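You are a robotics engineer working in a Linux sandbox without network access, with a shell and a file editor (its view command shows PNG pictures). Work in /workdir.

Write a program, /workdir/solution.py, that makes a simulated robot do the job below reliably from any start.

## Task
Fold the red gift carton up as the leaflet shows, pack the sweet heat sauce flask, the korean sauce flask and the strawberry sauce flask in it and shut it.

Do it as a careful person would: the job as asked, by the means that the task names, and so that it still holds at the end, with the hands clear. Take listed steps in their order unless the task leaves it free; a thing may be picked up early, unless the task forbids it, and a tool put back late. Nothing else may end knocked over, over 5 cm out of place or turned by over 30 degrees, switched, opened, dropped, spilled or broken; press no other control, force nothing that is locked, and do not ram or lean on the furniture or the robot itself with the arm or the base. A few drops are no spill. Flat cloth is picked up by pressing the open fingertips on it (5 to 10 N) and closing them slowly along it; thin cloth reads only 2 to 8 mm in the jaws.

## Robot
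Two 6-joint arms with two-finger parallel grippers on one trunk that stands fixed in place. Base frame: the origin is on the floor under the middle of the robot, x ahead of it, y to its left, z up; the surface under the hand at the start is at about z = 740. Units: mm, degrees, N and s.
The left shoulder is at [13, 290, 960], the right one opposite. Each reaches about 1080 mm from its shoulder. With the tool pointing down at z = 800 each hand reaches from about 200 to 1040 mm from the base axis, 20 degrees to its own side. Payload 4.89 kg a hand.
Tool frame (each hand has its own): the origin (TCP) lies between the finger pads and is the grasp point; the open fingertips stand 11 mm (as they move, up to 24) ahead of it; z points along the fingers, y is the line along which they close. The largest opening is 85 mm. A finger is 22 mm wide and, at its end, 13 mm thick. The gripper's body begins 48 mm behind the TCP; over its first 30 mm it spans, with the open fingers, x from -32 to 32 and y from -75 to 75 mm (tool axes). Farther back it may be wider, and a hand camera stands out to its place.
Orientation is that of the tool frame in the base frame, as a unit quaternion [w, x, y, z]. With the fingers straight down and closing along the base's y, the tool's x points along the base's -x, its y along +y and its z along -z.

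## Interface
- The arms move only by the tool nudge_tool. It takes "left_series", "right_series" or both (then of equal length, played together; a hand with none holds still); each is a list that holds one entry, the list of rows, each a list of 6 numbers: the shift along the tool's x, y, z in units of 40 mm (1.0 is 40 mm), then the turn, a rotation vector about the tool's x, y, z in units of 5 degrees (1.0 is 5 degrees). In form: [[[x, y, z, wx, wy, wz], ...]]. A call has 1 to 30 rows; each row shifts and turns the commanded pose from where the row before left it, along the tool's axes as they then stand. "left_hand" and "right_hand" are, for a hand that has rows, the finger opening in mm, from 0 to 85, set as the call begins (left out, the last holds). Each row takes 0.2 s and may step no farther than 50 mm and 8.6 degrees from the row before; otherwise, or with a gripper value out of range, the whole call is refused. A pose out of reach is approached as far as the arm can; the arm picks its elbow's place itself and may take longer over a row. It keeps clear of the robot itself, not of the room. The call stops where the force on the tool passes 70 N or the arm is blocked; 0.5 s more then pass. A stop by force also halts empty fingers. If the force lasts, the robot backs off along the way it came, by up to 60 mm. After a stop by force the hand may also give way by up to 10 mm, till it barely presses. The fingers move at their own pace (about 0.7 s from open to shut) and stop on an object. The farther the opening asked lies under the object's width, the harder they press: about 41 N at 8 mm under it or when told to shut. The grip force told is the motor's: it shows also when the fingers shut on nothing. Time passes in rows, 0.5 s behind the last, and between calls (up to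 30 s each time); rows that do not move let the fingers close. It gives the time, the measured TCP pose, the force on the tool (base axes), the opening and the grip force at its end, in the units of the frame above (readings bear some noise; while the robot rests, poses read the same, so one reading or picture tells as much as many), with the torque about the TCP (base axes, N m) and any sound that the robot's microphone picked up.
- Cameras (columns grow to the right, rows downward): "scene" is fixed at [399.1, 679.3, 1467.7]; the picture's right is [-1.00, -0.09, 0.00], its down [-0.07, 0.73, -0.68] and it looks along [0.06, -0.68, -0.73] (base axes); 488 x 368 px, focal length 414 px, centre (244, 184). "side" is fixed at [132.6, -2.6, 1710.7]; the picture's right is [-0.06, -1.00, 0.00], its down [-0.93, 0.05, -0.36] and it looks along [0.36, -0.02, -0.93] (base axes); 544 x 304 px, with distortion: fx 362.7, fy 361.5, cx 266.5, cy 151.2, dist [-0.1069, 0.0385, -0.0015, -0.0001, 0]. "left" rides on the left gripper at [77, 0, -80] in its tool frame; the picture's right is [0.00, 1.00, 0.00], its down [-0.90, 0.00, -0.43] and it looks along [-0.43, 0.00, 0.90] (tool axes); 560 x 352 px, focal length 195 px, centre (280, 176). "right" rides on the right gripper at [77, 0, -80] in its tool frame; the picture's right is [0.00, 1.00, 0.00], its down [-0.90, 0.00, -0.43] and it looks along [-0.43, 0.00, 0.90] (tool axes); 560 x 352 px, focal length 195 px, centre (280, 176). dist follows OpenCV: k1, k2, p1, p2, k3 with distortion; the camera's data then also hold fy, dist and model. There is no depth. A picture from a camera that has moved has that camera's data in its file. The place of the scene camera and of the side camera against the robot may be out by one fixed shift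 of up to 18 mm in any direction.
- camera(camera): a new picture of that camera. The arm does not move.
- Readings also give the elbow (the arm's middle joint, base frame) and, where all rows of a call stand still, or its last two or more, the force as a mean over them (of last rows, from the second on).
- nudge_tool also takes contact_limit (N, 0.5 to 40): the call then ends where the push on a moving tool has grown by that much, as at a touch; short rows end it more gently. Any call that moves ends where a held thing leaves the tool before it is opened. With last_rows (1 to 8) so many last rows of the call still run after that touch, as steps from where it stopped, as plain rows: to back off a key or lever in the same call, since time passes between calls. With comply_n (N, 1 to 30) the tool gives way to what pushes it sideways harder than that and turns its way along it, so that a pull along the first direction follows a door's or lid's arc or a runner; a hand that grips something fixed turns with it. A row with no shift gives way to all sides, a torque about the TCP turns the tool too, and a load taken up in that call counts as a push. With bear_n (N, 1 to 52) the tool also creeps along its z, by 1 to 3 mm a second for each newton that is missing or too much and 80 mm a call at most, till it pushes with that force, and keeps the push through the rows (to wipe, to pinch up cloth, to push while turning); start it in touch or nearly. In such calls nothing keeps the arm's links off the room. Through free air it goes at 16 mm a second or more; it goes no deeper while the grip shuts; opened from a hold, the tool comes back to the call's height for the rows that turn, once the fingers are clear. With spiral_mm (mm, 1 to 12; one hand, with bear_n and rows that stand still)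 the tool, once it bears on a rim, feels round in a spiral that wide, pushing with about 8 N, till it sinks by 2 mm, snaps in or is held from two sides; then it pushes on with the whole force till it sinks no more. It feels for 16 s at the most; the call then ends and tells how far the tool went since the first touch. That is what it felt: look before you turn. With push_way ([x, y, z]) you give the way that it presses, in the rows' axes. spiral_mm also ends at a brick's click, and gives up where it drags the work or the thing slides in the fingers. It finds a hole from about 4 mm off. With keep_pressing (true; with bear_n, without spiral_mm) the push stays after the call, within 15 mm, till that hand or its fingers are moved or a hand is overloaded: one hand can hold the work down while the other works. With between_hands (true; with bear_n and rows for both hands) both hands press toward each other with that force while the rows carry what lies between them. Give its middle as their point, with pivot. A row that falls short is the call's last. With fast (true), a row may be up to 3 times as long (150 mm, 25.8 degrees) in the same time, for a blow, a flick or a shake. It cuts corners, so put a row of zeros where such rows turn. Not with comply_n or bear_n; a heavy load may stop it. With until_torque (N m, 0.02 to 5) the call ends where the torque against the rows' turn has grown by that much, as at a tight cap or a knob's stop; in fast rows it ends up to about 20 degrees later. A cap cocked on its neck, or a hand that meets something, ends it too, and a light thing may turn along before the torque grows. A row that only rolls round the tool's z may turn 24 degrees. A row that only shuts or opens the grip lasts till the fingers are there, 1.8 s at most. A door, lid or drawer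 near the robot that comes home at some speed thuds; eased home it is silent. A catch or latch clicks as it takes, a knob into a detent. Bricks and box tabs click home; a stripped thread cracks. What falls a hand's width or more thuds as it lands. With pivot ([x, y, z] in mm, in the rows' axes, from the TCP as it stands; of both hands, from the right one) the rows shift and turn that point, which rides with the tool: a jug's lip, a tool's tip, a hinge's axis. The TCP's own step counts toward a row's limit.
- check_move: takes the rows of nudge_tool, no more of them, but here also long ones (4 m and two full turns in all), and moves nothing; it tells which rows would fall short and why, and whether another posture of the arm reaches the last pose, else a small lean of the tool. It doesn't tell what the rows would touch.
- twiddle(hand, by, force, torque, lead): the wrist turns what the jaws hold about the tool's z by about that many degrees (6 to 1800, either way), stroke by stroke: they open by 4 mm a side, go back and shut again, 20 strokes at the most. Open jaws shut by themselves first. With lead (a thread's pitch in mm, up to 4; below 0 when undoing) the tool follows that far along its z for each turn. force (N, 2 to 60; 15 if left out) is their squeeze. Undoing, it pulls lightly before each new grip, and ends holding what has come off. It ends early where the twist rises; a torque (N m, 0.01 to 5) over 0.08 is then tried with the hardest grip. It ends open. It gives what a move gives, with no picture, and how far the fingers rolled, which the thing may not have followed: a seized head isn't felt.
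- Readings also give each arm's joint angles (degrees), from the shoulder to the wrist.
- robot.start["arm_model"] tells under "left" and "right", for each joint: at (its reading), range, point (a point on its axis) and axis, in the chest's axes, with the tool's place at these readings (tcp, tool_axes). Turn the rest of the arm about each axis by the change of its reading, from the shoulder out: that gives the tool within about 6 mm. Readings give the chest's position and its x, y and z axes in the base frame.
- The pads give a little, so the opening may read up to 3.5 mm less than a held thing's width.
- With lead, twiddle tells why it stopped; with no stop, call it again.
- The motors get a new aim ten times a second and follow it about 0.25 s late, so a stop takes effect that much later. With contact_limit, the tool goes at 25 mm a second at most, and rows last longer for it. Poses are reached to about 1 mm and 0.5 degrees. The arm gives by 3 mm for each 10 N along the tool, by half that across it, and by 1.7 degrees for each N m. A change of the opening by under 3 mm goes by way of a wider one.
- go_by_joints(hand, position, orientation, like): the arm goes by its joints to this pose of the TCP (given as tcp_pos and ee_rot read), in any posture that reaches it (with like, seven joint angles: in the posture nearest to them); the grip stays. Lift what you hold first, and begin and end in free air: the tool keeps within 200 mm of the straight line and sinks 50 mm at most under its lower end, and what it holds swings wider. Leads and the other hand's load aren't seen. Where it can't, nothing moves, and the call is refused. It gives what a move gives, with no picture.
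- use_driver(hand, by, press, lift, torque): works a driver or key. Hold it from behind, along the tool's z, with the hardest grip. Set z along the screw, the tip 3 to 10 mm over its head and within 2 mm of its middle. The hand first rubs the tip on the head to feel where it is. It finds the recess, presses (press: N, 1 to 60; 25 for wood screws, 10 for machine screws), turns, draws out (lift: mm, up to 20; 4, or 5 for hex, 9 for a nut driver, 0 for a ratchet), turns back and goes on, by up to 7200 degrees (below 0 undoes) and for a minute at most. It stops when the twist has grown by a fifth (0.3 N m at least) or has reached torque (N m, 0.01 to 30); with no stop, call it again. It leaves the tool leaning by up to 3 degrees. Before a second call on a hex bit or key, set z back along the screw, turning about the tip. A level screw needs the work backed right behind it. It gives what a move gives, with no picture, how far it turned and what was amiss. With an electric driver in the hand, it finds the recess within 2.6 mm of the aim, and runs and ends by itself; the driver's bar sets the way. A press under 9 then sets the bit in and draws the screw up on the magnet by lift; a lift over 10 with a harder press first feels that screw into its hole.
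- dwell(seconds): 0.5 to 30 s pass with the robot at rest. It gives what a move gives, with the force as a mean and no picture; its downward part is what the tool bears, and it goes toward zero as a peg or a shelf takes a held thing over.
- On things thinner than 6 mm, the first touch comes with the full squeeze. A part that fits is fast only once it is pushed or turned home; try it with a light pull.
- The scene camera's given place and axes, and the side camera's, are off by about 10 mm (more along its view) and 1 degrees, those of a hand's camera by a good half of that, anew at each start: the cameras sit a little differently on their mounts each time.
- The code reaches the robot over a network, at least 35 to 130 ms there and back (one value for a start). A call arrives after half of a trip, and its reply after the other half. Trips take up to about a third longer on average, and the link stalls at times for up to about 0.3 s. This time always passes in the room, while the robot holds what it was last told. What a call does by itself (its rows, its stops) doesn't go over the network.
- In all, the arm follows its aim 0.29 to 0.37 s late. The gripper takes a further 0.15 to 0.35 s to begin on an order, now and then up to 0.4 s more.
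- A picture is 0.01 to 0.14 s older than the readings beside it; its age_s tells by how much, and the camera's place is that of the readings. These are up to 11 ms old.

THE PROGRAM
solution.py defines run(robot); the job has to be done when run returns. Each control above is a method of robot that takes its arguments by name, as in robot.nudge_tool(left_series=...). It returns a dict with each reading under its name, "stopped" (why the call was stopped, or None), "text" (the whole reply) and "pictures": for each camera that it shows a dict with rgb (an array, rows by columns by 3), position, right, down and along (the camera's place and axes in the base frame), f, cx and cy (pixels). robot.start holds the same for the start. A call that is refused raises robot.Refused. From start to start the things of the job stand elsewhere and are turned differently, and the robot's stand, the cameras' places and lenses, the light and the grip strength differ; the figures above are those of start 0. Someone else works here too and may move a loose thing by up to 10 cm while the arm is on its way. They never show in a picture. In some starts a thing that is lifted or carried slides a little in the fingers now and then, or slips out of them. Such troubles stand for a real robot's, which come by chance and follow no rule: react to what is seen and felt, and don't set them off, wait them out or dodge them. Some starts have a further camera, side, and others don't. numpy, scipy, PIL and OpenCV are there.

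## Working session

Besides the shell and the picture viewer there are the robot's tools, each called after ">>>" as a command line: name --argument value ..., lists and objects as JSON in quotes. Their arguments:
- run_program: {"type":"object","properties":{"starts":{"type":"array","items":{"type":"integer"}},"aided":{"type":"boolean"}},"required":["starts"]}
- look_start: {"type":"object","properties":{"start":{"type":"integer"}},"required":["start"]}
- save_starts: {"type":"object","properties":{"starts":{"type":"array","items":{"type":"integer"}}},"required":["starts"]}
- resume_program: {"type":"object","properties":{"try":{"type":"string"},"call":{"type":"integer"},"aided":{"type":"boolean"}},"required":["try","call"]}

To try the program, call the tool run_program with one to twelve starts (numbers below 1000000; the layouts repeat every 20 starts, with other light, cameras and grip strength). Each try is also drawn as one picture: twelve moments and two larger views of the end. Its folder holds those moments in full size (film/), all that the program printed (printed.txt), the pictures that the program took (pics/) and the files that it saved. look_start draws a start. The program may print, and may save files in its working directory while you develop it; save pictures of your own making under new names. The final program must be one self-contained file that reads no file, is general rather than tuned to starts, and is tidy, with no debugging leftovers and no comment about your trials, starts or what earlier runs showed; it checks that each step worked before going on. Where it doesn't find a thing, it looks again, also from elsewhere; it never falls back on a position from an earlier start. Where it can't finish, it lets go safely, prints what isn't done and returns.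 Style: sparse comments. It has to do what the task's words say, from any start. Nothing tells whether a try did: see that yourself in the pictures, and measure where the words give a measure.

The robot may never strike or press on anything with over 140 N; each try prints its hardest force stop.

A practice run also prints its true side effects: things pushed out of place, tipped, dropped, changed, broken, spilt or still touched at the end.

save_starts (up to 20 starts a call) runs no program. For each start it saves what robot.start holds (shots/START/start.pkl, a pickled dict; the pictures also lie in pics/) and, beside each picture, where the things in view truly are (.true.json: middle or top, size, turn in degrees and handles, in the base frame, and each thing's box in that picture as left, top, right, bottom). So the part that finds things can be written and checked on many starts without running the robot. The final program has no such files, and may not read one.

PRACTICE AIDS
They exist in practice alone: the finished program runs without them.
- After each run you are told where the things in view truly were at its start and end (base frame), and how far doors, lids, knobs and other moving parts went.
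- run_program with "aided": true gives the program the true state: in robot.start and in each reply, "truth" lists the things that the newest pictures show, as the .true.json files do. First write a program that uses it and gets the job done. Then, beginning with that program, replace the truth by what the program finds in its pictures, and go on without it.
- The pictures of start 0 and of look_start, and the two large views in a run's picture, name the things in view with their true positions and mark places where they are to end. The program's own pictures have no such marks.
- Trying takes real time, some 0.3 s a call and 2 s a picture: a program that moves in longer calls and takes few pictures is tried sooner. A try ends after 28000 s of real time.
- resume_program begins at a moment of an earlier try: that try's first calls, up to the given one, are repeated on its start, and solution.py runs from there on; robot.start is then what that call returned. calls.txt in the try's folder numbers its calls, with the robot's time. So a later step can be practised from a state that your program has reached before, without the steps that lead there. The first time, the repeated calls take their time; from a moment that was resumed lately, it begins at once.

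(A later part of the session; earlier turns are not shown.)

```bash
cd /workdir; for s in 0 20 60; do echo "=== $s"; cat runs/031_start$s/log.txt | cut -c1-200 | sed -n '/^153/,$p' | grep -v '^rise\|^edge\|left the tool'; done
```

```text
=== 0
153 l [ -2.5  -1.9 137. ] F [-14.8   0.2  30.5] g 3.1 | 0 0 -85  bw=144 l=-56 rbe=-12
pressed l [ -2.   -3.2 108.8] F [-16.    3.   41.3] g 3.1 | 0 0 -85  bw=166 l=-85 rbe=-79 rwt=3 tf=4
back l [  0.1 111.8 134.1] F [-2.8  0.8  3.4] g 3.4 | 0 0 -85  bw=97 l=-54 rbe=-40 tf=7
ANG back #84 140.7 [509.0, 216.0, 742.0] -85.0 0 bw=85 fw=93 lbe=-40 l=-42 rbe=-40 rfe=-41 rwt=3 tf=8
fork l [-108.5   57.3   37.2] F [-0.   0.3 -0.4] g 6.1 | 0 0 -85  lbe=-6
100 l [-74.1  24.1  41.6] F [-0.9  0.5  0.3] g 6.0 | 0 0 -85 t2 lbe=96
156 l [-41.1  33.8  39.3] F [-0.1 -7.5  5.7] g 9.3 | 0 0 -85 t1 bw=73 lbe=140 row=-4
free l [-82.2  32.6  89.6] F [0.4 0.8 0.2] g 12.1 | 0 0 -86  bw=80 lbe=73 row=0
fork l [-107.2  -64.8   38.1] F [ 0.2 -0.3 -0.2] g 36.2 | 0 0 -86  fw=87 lfe=-24
100 l [-73.8 -23.6  42.1] F [-2.4  0.5  0.6] g 36.0 | 2 6 -88  bw=84 fw=90 lfe=96
156 l [-41.2 -35.4  39.1] F [-0.5  1.1  1.1] g 36.1 | 2 5 -87  fw=59 lfe=143 rfe=-10
free l [-82.5 -34.3  93.2] F [ 0.7 -0.2 -0.5] g 36.7 | 2 5 -87  fw=76 lfe=78 rfe=-25
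ANG left ears #119 196.2 [515.0, 215.0, 742.0] -87.0 0 lbe=73 lfe=78 lwt=2 rbe=-39 rfe=-25 rwt=4
fork r [109.2  57.2  37.6] F [1.  0.1 0.1] g 4.8 | 0 0 -87  rbe=-4 rwt=1
100 r [73.4 24.5 40.6] F [0.9 0.8 0. ] g 5.7 | 0 0 -87 t1 bw=82 rbe=98
156 r [42.6 33.7 40.4] F [ 4.8 -4.   1.4] g 9.3 | 0 0 -87  bw=73 rbe=138
free r [82.1 33.7 92.3] F [0.  0.1 0.3] g 12.2 | 0 0 -87  bw=70 rbe=73
fork r [107.6 -63.9  36.3] F [-0.3 -0.2 -0.3] g 6.9 | 0 0 -87  fw=82 rfe=-18
100 r [ 76.6 -24.9  41.8] F [0.8 0.5 0.6] g 5.9 | 0 0 -87  fw=84 rfe=94
156 r [ 41.5 -36.   40.9] F [5.8 1.7 4.1] g 10.0 | 0 0 -87  fw=72 rfe=141
free r [ 81.9 -34.2  89.6] F [ 0.5 -0.2 -0.3] g 11.8 | 0 1 -87  fw=74 rfe=74
ANG right ears #148 239.7 [516.0, 216.0, 742.0] -87.0 0 bw=70 fw=74 lbe=73 lfe=78 lwt=3 rbe=73 rfe=74
[86. 60. 26.] r [ 58.5   1.1 102. ] F [-0.1  0.4  1.4] g 0.0 | 2 2 -88  rbe=88 rfe=88 riw=52 row=85 rwt=10
[44. 30. 22.] r [164.   -1.7  93.2] F [-0.8  0.9 -0.6] g 0.0 | 2 2 -88  rbe=73 rfe=74 riw=30 row=44 rwt=2
ANG right outer #171 279.4 [519.0, 214.0, 741.0] -88.0 0 bw=70 fw=75 lbe=73 lfe=78 rbe=73 rfe=74 riw=29 row=39
FAILED an edge does not come up
=== 20
153 l [  1.2  -2.3 125.7] F [8.4 0.4 6.2] g 6.6 | 0 0 -85  bw=70 l=72 tf=-58
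pressed l [ 0.5 -9.5 47.1] F [7.9 1.8 5.8] g 3.6 | 0 0 -85  bw=58 l=131 tf=-103
back l [  0.6 115.7 137.1] F [-1.9 -0.2  1.3] g 3.6 | 0 0 -86 t1 bw=29 l=61 tf=-41
ANG back #84 141.2 [508.0, 216.0, 742.0] -86.0 0 bw=42 fw=92 l=60 rfe=-40 rwt=4 tf=-45
FAILED back wall at 41
=== 60
```

```bash
cd /workdir && cat runs/031_start60/log.txt | cut -c1-200; echo; sed -n '/ANG front/,/^153/p' runs/031_start20/log.txt | cut -c1-200; echo; sed -n '/ANG front/,/^153/p' runs/031_start0/log.txt | cut -c1-200;  echo; sed -n '/ANG right ears/,$p' runs/031_start0/log.txt | cut -c1-200
```

```text
ANG start #2 0.0 [472.0, 133.0, 741.0] -77.0 0 
dragged l [-123.3    0.     2.5] F [ 5.9 -3.2 12.7] g 0.0 12.9
dragged r [125.3   0.3   2.6] F [ 4.6 -2.5 13.5] g 0.1 12.9
ANG drag #10 13.9 [506.0, 213.0, 742.0] -86.0 0 
   STOP stopped in row 5 (left hand): the force on the tool passed its limit at 70 N (the readings are from after the stop); the commanded pose is now the measured one
edge r [ -30.1 -131.4   -0.1] F [ 0.6 -5.7  1.6] g 0.1 29.5
rise 20 r [ -29.9 -101.2   19.6] F [ 0.1 -0.5 -0.5] g 0.1 | 0 15 -86  
edge r [-29.2 -82.4  -0. ] F [ 0.4 -2.5  0.9] g 0.1 46.2
rise 20 r [-29.1 -43.   17.4] F [-0.2 -0.2 -0.4] g 0.1 | 0 64 -85  
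edge r [-29.9 -48.2   0.3] F [ 1.1 -1.6  0.5] g 0.1 63.2
rise 20 r [-29.  -30.2  14.3] F [  1.7 -15.   -8.1] g 0.1 | 0 99 -86  
rise 45 r [-29.5  -2.7  42.7] F [ 1.2 -1.5 -0.3] g 0.1 | 0 99 -86  
edge r [-29.8 -38.9   0.7] F [ 0.5 -0.8  0.6] g 0.1 83.2
rise 20 r [-28.8 -29.8  16.5] F [  1.4 -15.9  -8.7] g 0.1 | 0 103 -86  
rise 45 r [-28.4   3.2  43.2] F [0.1 0.1 0.4] g 0.1 | 1 103 -86  
FAILED an edge does not come up

ANG front #40 65.4 [508.0, 216.0, 742.0] -86.0 0 fw=93 lfe=-40 lwt=2 rfe=-40
   STOP stopped in row 3 (left hand): the held thing left the tool; the commanded pose is now the measured one
edge l [  0.8 297.7   1.6] F [0.9 8.  0.3] g 0.0 81.3
rise 20 l [  0.6 295.3  24.3] F [-0.6 14.4  1.5] g 0.0 | 0 0 -86  l=6 tf=7
rise 45 l [  0.6 277.9  47.6] F [0.8 9.2 4. ] g 0.0 | 0 0 -86  l=0 tf=47
rise 60 l [  0.8 258.6  51.7] F [0.5 3.2 1.9] g 0.0 | 0 0 -86  tf=68
flap l [ -0.6 273.2  52.8] F [-0.  -0.1  0.1] g 50.1 | 0 0 -86  rwt=2 tf=32
pinch l [  1.3 232.4  33.8] F [ 0.8 -2.6  0.4] g 3.2 | 0 0 -86  l=4 tf=65
up l [ -0.8   3.2 195.5] F [5.2 0.2 4.4] g 3.2 | 0 0 -86 t1 bw=100 l=7 row=-3 rwt=4 tf=-1
down l [  0.2 168.5 160.3] F [2.  3.1 2.6] g 3.2 | 0 0 -86  bw=50 l=2 row=0 tf=18
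slid l [  1.  157.5 129.6] F [-0.2 -0.9  0.4] g 25.9 | 0 0 -86  bw=47
deep l [  0.3 154.1 129.7] F [2.7 2.3 3.3] g 3.2 | 0 0 -85  bw=51 l=0 tf=2
122 l [  0.8 -25.2 147.8] F [ 6.7 -1.4  5. ] g 3.2 | 0 0 -85  bw=115 l=5 tf=-3
153 l [  1.2  -2.3 125.7] F [8.4 0.4 6.2] g 6.6 | 0 0 -85  bw=70 l=72 tf=-58

ANG front #40 67.2 [508.0, 216.0, 742.0] -85.0 0 fw=93 lfe=-41 lwt=2 rfe=-41
   STOP stopped in row 3 (left hand): the held thing left the tool; the commanded pose is now the measured one
edge l [ -0.2 298.1   0.7] F [0.9 8.9 0.2] g 0.1 83.9
rise 20 l [ -0.4 296.1  24.2] F [ 0.2 14.5  0.8] g 0.1 | 0 0 -85  l=6 tf=6
rise 45 l [ -0.6 278.9  47.1] F [-1.3  7.4  3.2] g 0.1 | 0 0 -85  l=0 tf=46
rise 60 l [  0.2 260.1  52.1] F [1.1 2.4 1.6] g 0.1 | 0 0 -85  tf=67
flap l [  0.6 273.3  51.8] F [ 0.  -0.2  0. ] g 50.3 | 0 0 -85  rwt=2 tf=31
pinch l [  0.7 231.2  34.6] F [ 0.5 -1.7  0.4] g 2.7 | 0 0 -86  l=4 tf=64
up l [ -1.5   6.4 194.8] F [ 1.6  3.6 -5.3] g 3.2 | 0 0 -85  bw=100 row=-2 rwt=5 tf=0
down l [  0.5 167.4 159.4] F [-1.3  1.7  1.5] g 3.2 | 0 0 -85  bw=50 l=2 row=0 tf=18
slid l [ -1.9 157.6 128.2] F [-0.  -0.3 -0.9] g 26.0 | 0 0 -85  bw=48
deep l [ -1.1 153.7 129.6] F [-2.6  4.2  5.2] g 3.1 | 0 0 -85  bw=51 tf=2
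122 l [  1.1 -24.8 148.1] F [-7.6 -3.4  9.1] g 3.1 | 0 0 -85 t1 bw=116 tf=-3
153 l [ -2.5  -1.9 137. ] F [-14.8   0.2  30.5] g 3.1 | 0 0 -85  bw=144 l=-56 rbe=-12

ANG right ears #148 239.7 [516.0, 216.0, 742.0] -87.0 0 bw=70 fw=74 lbe=73 lfe=78 lwt=3 rbe=73 rfe=74
   STOP stopped in row 8 (left hand): the held thing left the tool; the commanded pose is now the measured one
edge r [243.4   1.1   0.1] F [10.3 -0.7  3.5] g 27.8 256.8
rise 20 r [238.    1.7  26.2] F [10.9  1.3  3.2] g 27.8 | 2 1 -88  lwt=1 riw=12 rwt=10
rise 45 r [218.1   1.8  53.5] F [5.9 1.4 3.6] g 27.9 | 2 2 -88  riw=39 rwt=12
rise 60 r [199.1   2.2  64.3] F [3.4 1.2 6.4] g 27.9 | 2 2 -88  riw=62 rwt=8
[86. 60. 26.] r [ 58.5   1.1 102. ] F [-0.1  0.4  1.4] g 0.0 | 2 2 -88  rbe=88 rfe=88 riw=52 row=85 rwt=10
[44. 30. 22.] r [164.   -1.7  93.2] F [-0.8  0.9 -0.6] g 0.0 | 2 2 -88  rbe=73 rfe=74 riw=30 row=44 rwt=2
ANG right outer #171 279.4 [519.0, 214.0, 741.0] -88.0 0 bw=70 fw=75 lbe=73 lfe=78 rbe=73 rfe=74 riw=29 row=39
edge l [-241.8    0.8    0.5] F [-10.1  -0.2   0.6] g 28.1 294.7
rise 20 l [-236.1    0.8   27.2] F [-9.6  0.5  2.7] g 28.1 | 0 1 -88  liw=12 lwt=12
rise 45 l [-214.3    1.1   52.7] F [-2.2 -0.6  1.6] g 28.1 | 0 1 -88  liw=42
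edge l [-239.     1.4    1.7] F [-6.8 -0.7  2.3] g 28.1 307.3
rise 20 l [-226.5    1.2   25.9] F [-4.2  0.9  2.5] g 28.1 | 0 1 -88  liw=34 lwt=7
rise 45 l [-198.3    1.3   46.4] F [-2.1 -1.1  1.2] g 28.1 | 0 1 -88  liw=55 low=2 lwt=13
edge l [-235.2    0.5    2.4] F [-5.5 -0.4  3. ] g 28.1 320.2
rise 20 l [-219.6    0.3   24.6] F [-2.1 -0.2  0. ] g 28.1 | 0 2 -88  liw=42 lwt=7
edge l [-234.8    0.     2.2] F [-4.7 -0.9  2.7] g 27.6 329.7
rise 20 l [-218.7   -0.2   24.4] F [-1.7 -0.   0.7] g 28.0 | 0 2 -88  
FAILED an edge does not come up
```

```bash
cd /workdir && grep -n "left_hand" runs/031_start0/calls.txt | sed -n 1,60p | cut -c1-100 | tail -22; sed -n '100,116p' runs/031_start0/calls.txt | cut -c1-260; ls runs/031_start0/pics | grep png | tr '\n' ' '
```

```text
100 169.6 s nudge_tool
101 170.9 s nudge_tool
102 171.1 s camera
103 175.3 s nudge_tool
104 175.4 s camera
105 177.8 s nudge_tool
106 177.9 s camera
107 179.1 s nudge_tool
108 180.2 s nudge_tool
109 181.3 s nudge_tool
110 183.7 s nudge_tool
111 184.8 s nudge_tool
112 186.2 s nudge_tool
113 186.3 s camera
114 190.8 s nudge_tool
115 192.2 s nudge_tool
116 193.2 s nudge_tool
000_left.png 000_right.png 000_scene.png 000_side.png 001_scene.png 002_side.png 011_scene.png 012_side.png 024_right.png 026_right.png 028_right.png 038_right.png 042_right.png 047_right.png 048_scene.png 049_side.png 061_left.png 063_left.png 065_left.png 075_left.png 078_left.png 081_left.png 083_left.png 086_left.png 088_left.png 090_left.png 093_left.png 094_right.png 096_left.png 097_right.png 100_left.png 102_scene.png 103_side.png 108_left.png 112_left.png 114_left.png 119_left.png 124_left.png 126_left.png 128_left.png 136_left.png 142_scene.png 143_side.png 149_right.png 153_right.png 155_right.png 160_right.png 164_right.png 166_right.png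 169_right.png 173_right.png 174_scene.png 175_side.png 185_right.png 187_right.png 189_right.png 195_right.png 197_right.png 199_scene.png 200_side.png 209_left.png 211_left.png 218_left.png 220_left.png 226_left.png 233_left.png 
```

```bash
cd /workdir; ls; wc -l *.py
```

```text
b.sh
core.py
dev.py
dry.py
e1.py
e10.py
e11.py
e12.py
e2.py
e3.py
e4.py
e5.py
e6.py
e7.py
e8.py
e9.py
hands.py
job.py
job_old.py
kin.py
last.sh
lay.py
lib.py
lib0.py
logs.sh
m.py
mont.py
ortho.py
pics
runs
shots
solution.py
start0
tr.py
v
  139 core.py
   53 dev.py
   35 dry.py
   33 e1.py
   49 e10.py
   38 e11.py
   28 e12.py
   27 e2.py
   33 e3.py
   31 e4.py
   27 e5.py
   20 e6.py
   50 e7.py
   27 e8.py
   62 e9.py
  109 hands.py
  225 job.py
   70 job_old.py
   33 kin.py
   24 lay.py
   95 lib.py
   13 lib0.py
   17 m.py
   14 mont.py
   32 ortho.py
  543 solution.py
    6 tr.py
 1833 total
```

```bash
cd /workdir; cat core.py hands.py
```

```text
import re

import numpy as np
import cv2
from scipy.spatial.transform import Rotation as Rot

TABLE = 740.0
HAND = {-1: 'left', 1: 'right'}
L, R = -1, 1


def vec(*v):
    return np.array(v, float)


EX, EY, EZ = np.eye(3)


def unit(v):
    v = np.asarray(v, float)
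    return v / np.linalg.norm(v)


def turn(axis, deg):
    return Rot.from_rotvec(unit(axis) * np.radians(deg)).as_matrix()


def cos(deg):
    return np.cos(np.radians(deg))


def sin(deg):
    return np.sin(np.radians(deg))


def tan(deg):
    return np.tan(np.radians(deg))


def tool(xdir, lean=(0, 0, 0)):
    """Tool axes, fingers down; lean is how far the body stands off the tips per unit of height."""
    z = -unit(EZ + np.asarray(lean, float))
    x = unit(xdir - z * (z @ xdir))
    return np.c_[x, np.cross(z, x), z]


def reach(gap):
    """How far the fingertips stand ahead of the TCP."""
    return np.sqrt(57.5 ** 2 - (gap / 2 - 5.7) ** 2) - 33.1


def steps(a, b, size):
    return np.linspace(a, b, 1 + max(1, int(np.ceil(abs(b - a) / size))))[1:]


class Failed(Exception):
    pass


class Arms:
    def __init__(self, robot):
        self.robot = robot
        self.now = dict(robot.start)
        self.gap = {s: 85.0 for s in HAND}

    def read(self, s, name):
        return np.array(self.now[HAND[s] + '_' + name], float)

    def pose(self, s):
        w, x, y, z = self.read(s, 'ee_rot')
        return self.read(s, 'tcp_pos'), Rot.from_quat([x, y, z, w]).as_matrix()

    def force(self, s):
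        return self.read(s, 'mean force' if HAND[s] + '_mean force' in self.now else 'force')

    def take(self, reply):
        self.now = {k: v for k, v in self.now.items() if 'mean force' not in k}
        self.now.update(reply)
        return reply

    def aim(self, s):
        """The pose that the arm is told to hold: the measured one, less what it gives under load."""
        p, M = self.pose(s)
        return p - M @ (M.T @ self.force(s) * vec(.15, .15, .3)), M

    @staticmethod
    def split(p0, M0, way, step, astep):
        out = []
        for p1, M1 in way:
            w = Rot.from_matrix(M0.T @ M1).as_rotvec()
            n = int(max(1, np.ceil(np.linalg.norm(p1 - p0) / step), np.ceil(np.degrees(np.linalg.norm(w)) / astep)))
            out += [(p0 + (p1 - p0) * i / n, M0 @ Rot.from_rotvec(w * i / n).as_matrix()) for i in range(1, n + 1)]
            p0, M0 = p1, M1
        return out

    @staticmethod
    def rows(p0, M0, poses):
        out = []
        for p, M in poses:
            w = np.degrees(Rot.from_matrix(M0.T @ M).as_rotvec())
            out.append([float(v) for v in np.r_[M0.T @ (p - p0) / 40, w / 5]])
            p0, M0 = p, M
        return out

    def play(self, ways, gaps=None, step=42, astep=7.5, wait=0, still=0, loaded=False, **options):
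        """Takes each hand of ways through its TCP poses, with rows at rest before (wait) and after (still)."""
        loaded = loaded or 'bear_n' in options
        at = {s: self.pose(s) if loaded else self.aim(s) for s in ways}
        poses = {s: [at[s]] * wait + self.split(*at[s], ways[s] or [at[s]], step, astep) for s in ways}
        n = max(map(len, poses.values())) + still
        poses = {s: (poses[s] + poses[s][-1:] * n)[:n] for s in ways}
        self.gap.update(gaps or {})
        done = calls = 0
        while done < n:
            size = int(np.ceil((n - done) / np.ceil((n - done) / 24)))
            args = dict(options)
            for s in ways:
                origin = at[s] if loaded else self.aim(s)
                part = poses[s][done:done + size]
                args[HAND[s] + '_series'] = [self.rows(*origin, self.split(*origin, part[:1], 49, 8.5) + part[1:])]
                at[s] = part[-1]
                if not calls and s in (gaps or {}):
                    args[HAND[s] + '_hand'] = float(gaps[s])
            series = [v[0] for k, v in args.items() if k.endswith('_series')]
            for rows in series:
                rows += [[0.0] * 6] * (max(map(len, series)) - len(rows))
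            reply = self.take(self.robot.nudge_tool(**args))
            calls += 1
            if 'out of reach' in reply['text']:
                raise Failed('a hand cannot reach its place')
            if 'left the tool' in (reply['stopped'] or '') and calls < 12:
                row = re.search(r'row (\d+)', reply['stopped'])
                done += min(size - 1, max(0, int(row.group(1)) - 2)) if row else 0
                at = {s: self.pose(s) for s in ways}
            elif reply['stopped']:
                break
            else:
                done += size
        return reply


def wall_way(deg):
    return vec(0, cos(deg), sin(deg))


class Hands(Arms):
    """Works in the carton's frame: origin under the middle of the floor, x to the right, y toward the lid."""
    O, C = np.zeros(3), np.eye(3)

    def show(self, *a):
        pass

    def world(self, tip, M, gap):
        return self.O + self.C @ (tip - M[:, 2] * reach(gap)), self.C @ M

    def axes(self, s):
        return self.C.T @ self.pose(s)[1]

    def opening(self, s):
        return float(self.read(s, 'finger_gap'))

    def tip(self, s):
        p, M = self.pose(s)
        return self.C.T @ (p + M[:, 2] * reach(self.opening(s)) - self.O)

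    def felt(self, s):
        return self.C.T @ self.force(s)

    def go(self, s, way, gap=None, **options):
        """Takes the middle of the fingertips along way, a list of (place, tool axes)."""
        g = self.opening(s) if gap is None else gap
        if 'push_way' in options:
            options['push_way'] = [float(v) for v in self.axes(s).T @ unit(options['push_way'])]
        return self.play({s: [self.world(p, M, g) for p, M in way]}, None if gap is None else {s: gap}, **options)

    def shift(self, s, d, **options):
        return self.go(s, [(self.tip(s) + d, self.axes(s))], **options)

    def grip(self, s, gap, rows=3):
        self.play({s: []}, {s: gap}, still=rows)
        return self.opening(s)

    def route(self, s, tip, M, gap, height):
        """TCP poses up to height, over to the place and down to it; the wrist rolls by way of its middle."""
        def parts(A):
            lean = Rot.align_vectors([A[:, 2]], [-EZ])[0]
            x = lean.inv().apply(A[:, 0])
            least = 50 if s == R else -10
            return np.r_[lean.as_rotvec(), (np.degrees(np.arctan2(x[1], x[0])) - least) % 360 + least]
        (p0, M0), (p1, M1) = self.pose(s), self.world(tip, M, gap)
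        a, b = (np.r_[p[:2], max(p[2], TABLE + height + 20)] for p in (p0, p1))
        u, v = parts(M0), parts(M1)
        n = max(np.linalg.norm(b - a) / 44, np.hypot(v[3] - u[3], np.degrees(np.linalg.norm(v[:3] - u[:3]))) / 7, 1)
        way = [(a, M0)] if a[2] > p0[2] + 1 else []
        for t in steps(0, 1, 1 / n):
            w = u + (v - u) * t
            way.append((a + (b - a) * t, Rot.from_rotvec(w[:3]).as_matrix() @ tool(vec(cos(w[3]), sin(w[3]), 0))))
        return way + ([(p1, M1)] if b[2] > p1[2] + 1 else [])

    def travel(self, places, height=110, late=None):
        """Takes each hand of places, {hand: (tips, axes, opening)}, there through free air."""
        ways = {s: self.route(s, *place, height) for s, place in places.items()}
        if late:
            ways[late] = [self.pose(late)] * 5 + ways[late]
        if self.play(ways, {s: place[2] for s, place in places.items()}, step=46, astep=8)['stopped']:
            raise Failed('a hand met something on its way')

    def hold_down(self, s, force=40):
        self.shift(s, -EZ * (self.tip(s)[2] - 4 - 11 * abs(self.axes(s)[2, 0])))
        self.go(s, [], still=10, bear_n=force, keep_pressing=True, push_way=-EZ)

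    @staticmethod
    def behind(hinge, u, n, length, r, M, half=13):
        """The middle of a fingertip that bears, r from its hinge, on a panel that runs along u and faces n."""
        corners = np.array([M @ vec(x, y, 0) for x in (-11, 11) for y in (-half, half)])
        depth = corners @ n
        w = np.exp((depth.min() - depth) / 2)
        corner = w @ corners / w.sum()
        up = -M[:, 2]
        clear = max(0, -(length - r) * (up @ n) / (up @ u)) if up @ u > 0.3 else 0
        return hinge + u * (r - corner @ u) + n * (1.5 + clear - depth.min())

    def raise_edge(self, s, edge, out, length, M, half, angle):
        """Presses the shut fingers on a flat panel's cut end and swings it up by friction."""
        push = 13
        start = edge + out * (half + 6)
        for _ in range(4):
            self.go(s, [(start + EZ * 4, M)])
            self.go(s, [(start - EZ * 6, M)], contact_limit=3, step=1.5)
            for _ in range(5):
                self.go(s, [], still=4, bear_n=push, push_way=-out)
                if self.felt(s) @ out > 4:
                    break
            self.show('edge', s)
            way = lambda deg: out * cos(deg) + EZ * sin(deg)
            a = 0
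            for part in ((0.6, 1.3, 2, 3, 4, 5.5, 7, 9, 11, 13, 15, 17, 20), steps(20, 45, 3), steps(45, angle, 3)):
                p, A = self.tip(s) - length * way(a), self.axes(s)
                along = way((a + part[-1]) / 2)
                self.go(s, [(p + length * way(t), A) for t in part], wait=3 if a == 0 else 0, bear_n=push, push_way=-along)
                a = part[-1]
                self.check('rise %d' % a, s)
                if self.felt(s) @ along < 3:
                    break
            self.go(s, [(self.tip(s) + out * 6 + EZ * 4, M), (start + out * 8 + EZ * self.tip(s)[2], M)])
            if a == angle:
                return
        raise Failed('an edge does not come up')
```

```bash
cd /workdir; cat job.py dev.py m.py
```

```text
class Job(Hands):
    def drag(self, x, y, yaw):
        """Slides the blank by pressing on it with both hands."""
        O, yaw0 = self.O, np.degrees(np.arctan2(self.C[1, 0], self.C[0, 0]))
        spot = vec(125, 0, 0) if yaw0 + yaw < -125 else vec(100, -85, 0)
        M = tool(-EX)
        self.travel({s: (s * spot + EZ * 15, self.C.T @ M, 0) for s in HAND})
        self.play({s: [self.world(s * spot + EZ * 4.5, self.C.T @ M, 0)] for s in HAND})
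        self.play({s: [] for s in HAND}, still=5, bear_n=15)
        held = {s: self.C.T @ (self.pose(s)[0] - O) for s in HAND}
        far = np.linalg.norm(vec(x, y, TABLE) - O) + abs(yaw - yaw0) * 2.2
        ways = {s: [] for s in HAND}
        for t in steps(0, 1, 5 / far):
            self.O, self.C = O + (vec(x, y, TABLE) - O) * t, turn(EZ, yaw0 + (yaw - yaw0) * t)
            for s in HAND:
                ways[s].append((self.O + self.C @ held[s], self.pose(s)[1]))
        self.play(ways, loaded=True)
        self.show('dragged', L), self.show('dragged', R)
        self.play({s: [(self.pose(s)[0] + EZ * 40, M)] for s in HAND}, loaded=True)

    @staticmethod
    def over(s, x, gap, lean, y=0):
        return vec(s * x, y, 20), tool(s * EX, s * EX * tan(lean)), gap

    def hold_side(self, s, height=130):
        tip, M, gap = self.over(s, 141, 64, 30)
        self.travel({s: (tip, M, min(gap, self.gap[s]))}, height)
        self.go(s, [(tip, M)], gap, still=2)
        self.hold_down(s, 48)

    def front_wall(self):
        x = -30
        M = tool(-EY, EY * tan(1))
        self.travel({L: self.over(L, 42, 60, 40, 10)})
        self.travel({R: (vec(x, -139.5, 15), M, 0)})
        self.hold_down(L, 45)
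        self.raise_edge(R, vec(x, -122.5, 0), -EY, 71, M, 11, 60)
        self.hold_side(L, 10)

        def at(deg):
            A = tool(-EY, vec(0.2, -np.interp(deg, (60, 120, 170), (0.45, 0.15, 0.1)), 0))
            hinge = vec(-28, -51.5, 1.5)
            return self.behind(hinge, vec(0, -cos(deg), sin(deg)), vec(0, -sin(deg), -cos(deg)), 71, 56, A), A

        p, A = at(22)
        self.go(R, [(p - EY * 20 + EZ * 30, A), (p - EY * 20, A)] + [at(t) for t in steps(22, 126, 8)])
        self.check('126', R)
        M = tool(-EY, EX * 0.2)

        def on_edge(deg):
            return vec(-34, -51.5 - 71 * cos(deg), 5.5 + 71 * sin(deg)), M

        self.go(R, [on_edge(t) for t in (133, 138, 143, 148, 153)], step=8)
        self.go(R, [], still=16, bear_n=self.hard, push_way=-EZ)
        self.check('pressed', R)
        self.go(R, [on_edge(t) for t in (150, 143, 138, 133)], step=8)
        self.go(R, [at(t) for t in steps(126, 78, 7)])
        self.shift(R, -EY * 15)
        self.check('free', R)

    def back_wall(self):
        M = tool(-EY, -EY * tan(1))
        self.travel({R: self.over(R, 10, 0, 25, 10), L: (vec(0, 304, 15), M, 0)})
        self.hold_down(R, 45)
        self.raise_edge(L, vec(0, 287, 0), EY, 64.5, M, 11, 60)
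        root = vec(0, 51.5, 1.5)

        def axes(deg):
            return tool(-EX, EY * tan(90 - deg))

        def at(wall, lid, d=92):
            return root + 71 * wall_way(wall) + d * wall_way(lid), axes(lid)

        def sweep(*stations):
            way = []
            for a, b in zip(stations, stations[1:]):
                a, b = vec(*a), vec(*b)
                way += [at(*(a + (b - a) * t)) for t in steps(0, 1, 6 / abs(b - a).max())]
            return way

        M = axes(70)
        self.travel({L: (vec(0, 261.5, 19) - M[:, 2] * 35, M, 50), R: self.over(R, 141, 0, 30)}, 60)
        self.hold_side(R, 10)
        self.check('flap', L)
        self.go(L, [(vec(0, 261.5, 19), M), (vec(0, 235.2, 37.2), M)], step=12)
        self.grip(L, 0)
        self.check('pinch', L)
        def by_flap(chain, flap, r=29):
            return root + 170.7 * wall_way(chain) + r * wall_way(flap), axes(flap)

        out = [by_flap(t, np.interp(t, (50, 104), (70, 104))) for t in steps(2, 104, 6)]
        self.go(L, out)
        self.check('up', L)
        self.go(L, [by_flap(t, np.interp(t, (51, 104), (70, 104))) for t in steps(104, 51, 6)])
        self.check('down', L)
        self.go(L, [by_flap(51, 70, -5)], 26, wait=3, step=12)
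        self.check('slid', L)
        self.go(L, [at(50, 53)], 0, still=3)
        self.check('deep', L)
        self.go(L, sweep((50, 53), (122, 116)))
        self.check('122', L)
        self.go(L, sweep((122, 116), (138, 92), (153, 84)))
        self.check('153', L, ('left', 'right'))
        self.go(L, [], still=16, bear_n=52)
        self.check('pressed', L, ('left', 'right'))
        self.go(L, sweep((160, 84), (135, 66), (85, 50)))
        self.check('back', L)
        p, M = at(85, 56, 182)
        self.go(L, [at(85, 50, 110), (p, M), (p - EX * 100, M)], 40, wait=2, step=30)

    def ears(self, s):
        """Swings both ears of a side in between the loosely shut fingers, with their wall leaning out a little."""
        for f in (1, -1):
            def at(deg, off=0, out=0):
                lean = np.interp(deg, (100, 150), (9, 4))
                up, inward = vec(0, f * sin(lean), cos(lean)), vec(0, -f * cos(lean), sin(lean))
                u = s * EX * cos(deg) + inward * sin(deg)
                slant = np.interp(deg, (10, 80), (46, 0)) if f > 0 else 0
                v = s * EX * cos(max(deg, -15)) + inward * sin(max(deg, -15))
                z = -up * cos(slant) - v * sin(slant)
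                x = f * (v * cos(slant) - up * sin(slant))
                r = np.interp(deg, (10, 80, 105, 135), (28, 33, 33, 43))
                return vec(80 * s, 51.5 * f, 1.5) + u * r + up * 36 - inward * off - z * out, np.c_[x, np.cross(z, x), z]

            if f > 0:
                self.travel({s: (*at(0, 18, 55), 56)}, 150)
                self.go(s, [at(0, 18)], step=20)
                self.go(s, [at(0, 2)], 30, step=8)
                first = 0
            else:
                self.travel({s: (*at(-40, 0, 45), 30)}, 85)
                self.go(s, [at(-40), at(-15)], step=20)
                first = -15
            self.go(s, [at(first)], 6, still=2)
            self.check('fork', s)
            self.go(s, [at(t) for t in steps(first, 100, 7)])
            self.check('100', s)
            self.go(s, [at(t) for t in steps(100, 156, 7)])
            self.check('156', s)
            self.go(s, [at(t) for t in steps(156, 86, 7)])
            self.go(s, [at(86, 0, 50)], 12, step=15)
            self.check('free', s)

    def right_walls(self):
        A = tool(-EY, vec(-0.2, -0.1, 0))
        push = lambda deg: (self.behind(vec(-64, -51.5, 1.5), vec(0, -cos(deg), sin(deg)), vec(0, -sin(deg), -cos(deg)), 71, 58, A), A)
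        B = tool(-EX, vec(-0.4, 0.4, 0))
        self.go(L, [(vec(-230, 100, 150), B), (vec(-170, 215, 135), B), (vec(-25, 215, 135), B)])
        self.go(L, [(vec(-25, 170, 140), B), (vec(-25, 112, 158), B)], step=20)
        self.check('back', L, ('left', 'right'))
        self.go(L, [(vec(-25, 170, 140), B), (vec(-25, 215, 135), B), (vec(-170, 215, 135), B), (vec(-210, 100, 170), B)], step=30)
        self.travel({L: (*push(58), 0)}, 165)
        self.go(L, [push(78)], step=8)
        self.go(L, [push(95)], step=2.5, contact_limit=3)
        self.check('front', L)
        self.go(L, [push(70)], step=12)

    def under(self, s, root, top, lean, gap, r=45):
        """Where the outer finger bears on the inner wall, with the outer wall and the fold above it at these angles."""
        out = s * EX
        u = lambda deg: out * cos(deg) + EZ * sin(deg)
        A = tool(-EY, out * tan(lean))
        hinge = out * 83.3 + EZ * 1.5 + 70.8 * u(root) + 7 * u(root + top / 4)
        p = self.behind(hinge, u(root + top), u(root + top - 90), 68, r, A, 6.5 if gap else 13)
        return p + (u(-lean) * (gap / 2 + 6.5) if gap else 0), A

    def swing(self, s, gap, *stations):
        way = []
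        for a, b in zip(stations, stations[1:]):
            a, b = vec(*a), vec(*b)
            way += [self.under(s, *(a + (b - a) * t), gap) for t in steps(0, 1, 7 / abs(b - a).max())]
        self.go(s, way, step=18)
        self.check(str(b), s)

    @staticmethod
    def floor(s):
        return vec(s * 16, 0, 20), tool(-EY, s * EX * 0.2), 0

    def hold_floor(self, s, height):
        self.travel({s: self.floor(s)}, height)
        self.hold_down(s, 45)

    def outer_wall(self, s):
        out = s * EX
        M = tool(out, -out * tan(1))
        self.travel({-s: self.floor(-s), s: (out * 246.5 + EZ * 15, M, 28)}, 100 if s == R else 150, -s)
        self.hold_down(-s, 45)
        self.raise_edge(s, out * 229.5, out, 75, M, 11, 60)
        p, A = self.under(s, 0, 22, 35, 0)
        p[2] = max(p[2], 11)
        self.travel({s: (p + out * 25, A, 0)}, 60)
        self.go(s, [(p, A)], step=15)
        self.swing(s, 0, (0, 22, 35), (14, 48, 35), (44, 58, 22), (86, 60, 26))
        self.swing(s, 0, (86, 60, 26), (44, 30, 22))
        self.shift(s, out * 25 + EZ * 10)

    def roll(self, s):
        out = s * EX
        p, A = self.under(s, 40, 26, 22, 66)
        self.travel({s: (p, A, 66)}, 165)
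        self.swing(s, 66, (40, 26, 22), (55, 56, 22), (86, 68, 26))
        A = self.axes(-s)
        self.go(-s, [(self.tip(-s) + EZ * 6, A), (-out * 35 + EZ * 100, A), (-out * 60 + EZ * 175, A), (-out * 130 + EZ * 185, A)])
        self.check('alone', s)
        self.swing(s, 66, (86, 68, 26), (90, 92, 20))
        self.go(s, [(out * 63 + EZ * 60, tool(-EY, out * tan(16)))], 48, step=6)
        self.check('narrow', s)
        M = tool(-EY)
        self.go(s, [(out * 62 + EZ * 36, M)], step=6)
        self.check('down', s)
        for gap in (36, 24, 16):
            self.go(s, [(out * (86.5 - gap / 2) + EZ * 34, M)], gap, still=2)
        self.check('gap 16', s)
        M = tool(-EY, -EY * tan(25))
        self.go(s, [(out * 78.5 + EZ * 24 + EY * 25, M)], step=6)
        self.check('lean', s)
        for gap, force in self.presses:
            self.go(s, [], gap, still=8, bear_n=force, keep_pressing=True, push_way=-EZ)
            self.check('pressed %d %d' % (gap, force), s)
        self.go(s, [(self.tip(s) + EZ * 4, M)], 44, wait=4, still=1)
        self.check('open', s)
        self.go(s, [(out * 74 + EZ * 100 - EY * 12, M)], step=20)
        self.check('clear', s)

_LOG=open('log.txt','w')
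np.set_printoptions(precision=1,suppress=True,linewidth=200)
def print(*a):
    _LOG.write(' '.join(('%.1f'%x if isinstance(x,float) else str(x)) for x in a)+'\n'); _LOG.flush()
def variant(robot):
    x=robot.start['pictures']['scene']['position']
    K=[(399.1,679.3),(296.6,630.8),(3.1,623.2),(2.6,-856.7),(134.9,-389.8),(-27.1,-854.3)]
    d=[np.hypot(x[0]-a,x[1]-b) for a,b in K]
    return int(np.argmin(d)) if min(d)<1 else -1
class Count:
    def __init__(s,robot): s.r=robot; s.n=0; s.start=robot.start; s.Refused=robot.Refused
    def __getattr__(s,k):
        def f(**a):
            s.n+=1; return getattr(s.r,k)(**a)
        return f
class Dev(Job):
    def __init__(s,robot):
        super().__init__(Count(robot)); s.T={}; s.note(robot.start); s.last={}
        if robot.start.get('time',1)>0:
            s.take(s.robot.dwell(seconds=0.5))
        s.look('start',('scene','side'))
    def note(s,r):
        for t in r.get('truth',[]): s.T[t['name'].replace('red gift carton ','')]=t
    def take(s,r):
        super().take(r)
        t=r.get('text','')
        if r.get('stopped') and 'changed by as much' not in r['stopped']: print('   STOP',r['stopped'][:200])
        for l in t.split('\n'):
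            if any(w in l for w in('short','sound','click','heard','thud')): print('   TXT',l[:200])
        return r
    def angles(s,cams,all=False):
        seen={}
        for c in cams:
            r=s.robot.camera(camera=c); s.note(r)
            for t in r.get('truth',[]):
                if 'now' in t: seen[t['name'].replace('red gift carton ','')]=t['now']
        o=' '.join('%s=%d'%(''.join(w[0] for w in k.split()),round(v)) for k,v in sorted(seen.items()) if abs(v-(0 if all else s.last.get(k,0)))>1.5 and not s.last.update({k:v}))
        return o
    def look(s,tag='',cams=('scene','side'),keep=False):
        o=s.angles(cams,True); c=s.T['red gift carton']
        print('ANG',tag,'#%d'%s.robot.n,s.now['time'],c['centre'],c['yaw'],c['tilt'],o)
        if tag not in('start','drag') and np.linalg.norm(vec(*c['centre'])[:2]-s.O[:2])>25: raise Failed('moved')
        if not keep: s.O,s.C=vec(c['centre'][0],c['centre'][1],TABLE),turn(EZ,c['yaw'])
    def check(s,tag,h,cams=None):
        o=s.angles(cams or (HAND[h],)); c=s.T['red gift carton']
        d=s.C.T@(vec(*c['centre'])-s.O)
        print(tag,HAND[h][0],s.tip(h),'F',s.felt(h),'g',s.opening(h),'| %d %d %d'%(d[0],d[1],c['yaw']),'t%d'%c['tilt'] if c['tilt'] else '',o)
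    def show(s,tag,h):
        print(tag,HAND[h][0],s.tip(h),'F',s.felt(h),'g',s.opening(h),s.now['time'])
    def expect(s,name,lo,hi):
        v=s.T[name]['now']
        if not lo<=v<=hi: raise Failed('%s at %d'%(name,v))

def run(robot):
  b=Dev(robot); v=variant(robot)
  b.hard=45
  b.presses=((16,45),(11,45),(0,45))
  try:
    b.drag(510,230,-88); b.look('drag')
    b.front_wall(); b.look('front')
    b.back_wall(); b.look('back'); b.expect('back wall',72,110)
    b.ears(L); b.hold_side(L); b.look('left ears'); b.expect('left front ear',60,110)
    b.ears(R); b.look('right ears')
    b.outer_wall(R); b.look('right outer')
    b.outer_wall(L); b.look('left outer')
    b.right_walls(); b.look('walls')
    b.roll(L); b.look('left side')
    b.hold_floor(L,110); b.roll(R); b.look('right side')
  except Failed as e: print('FAILED',e)
```

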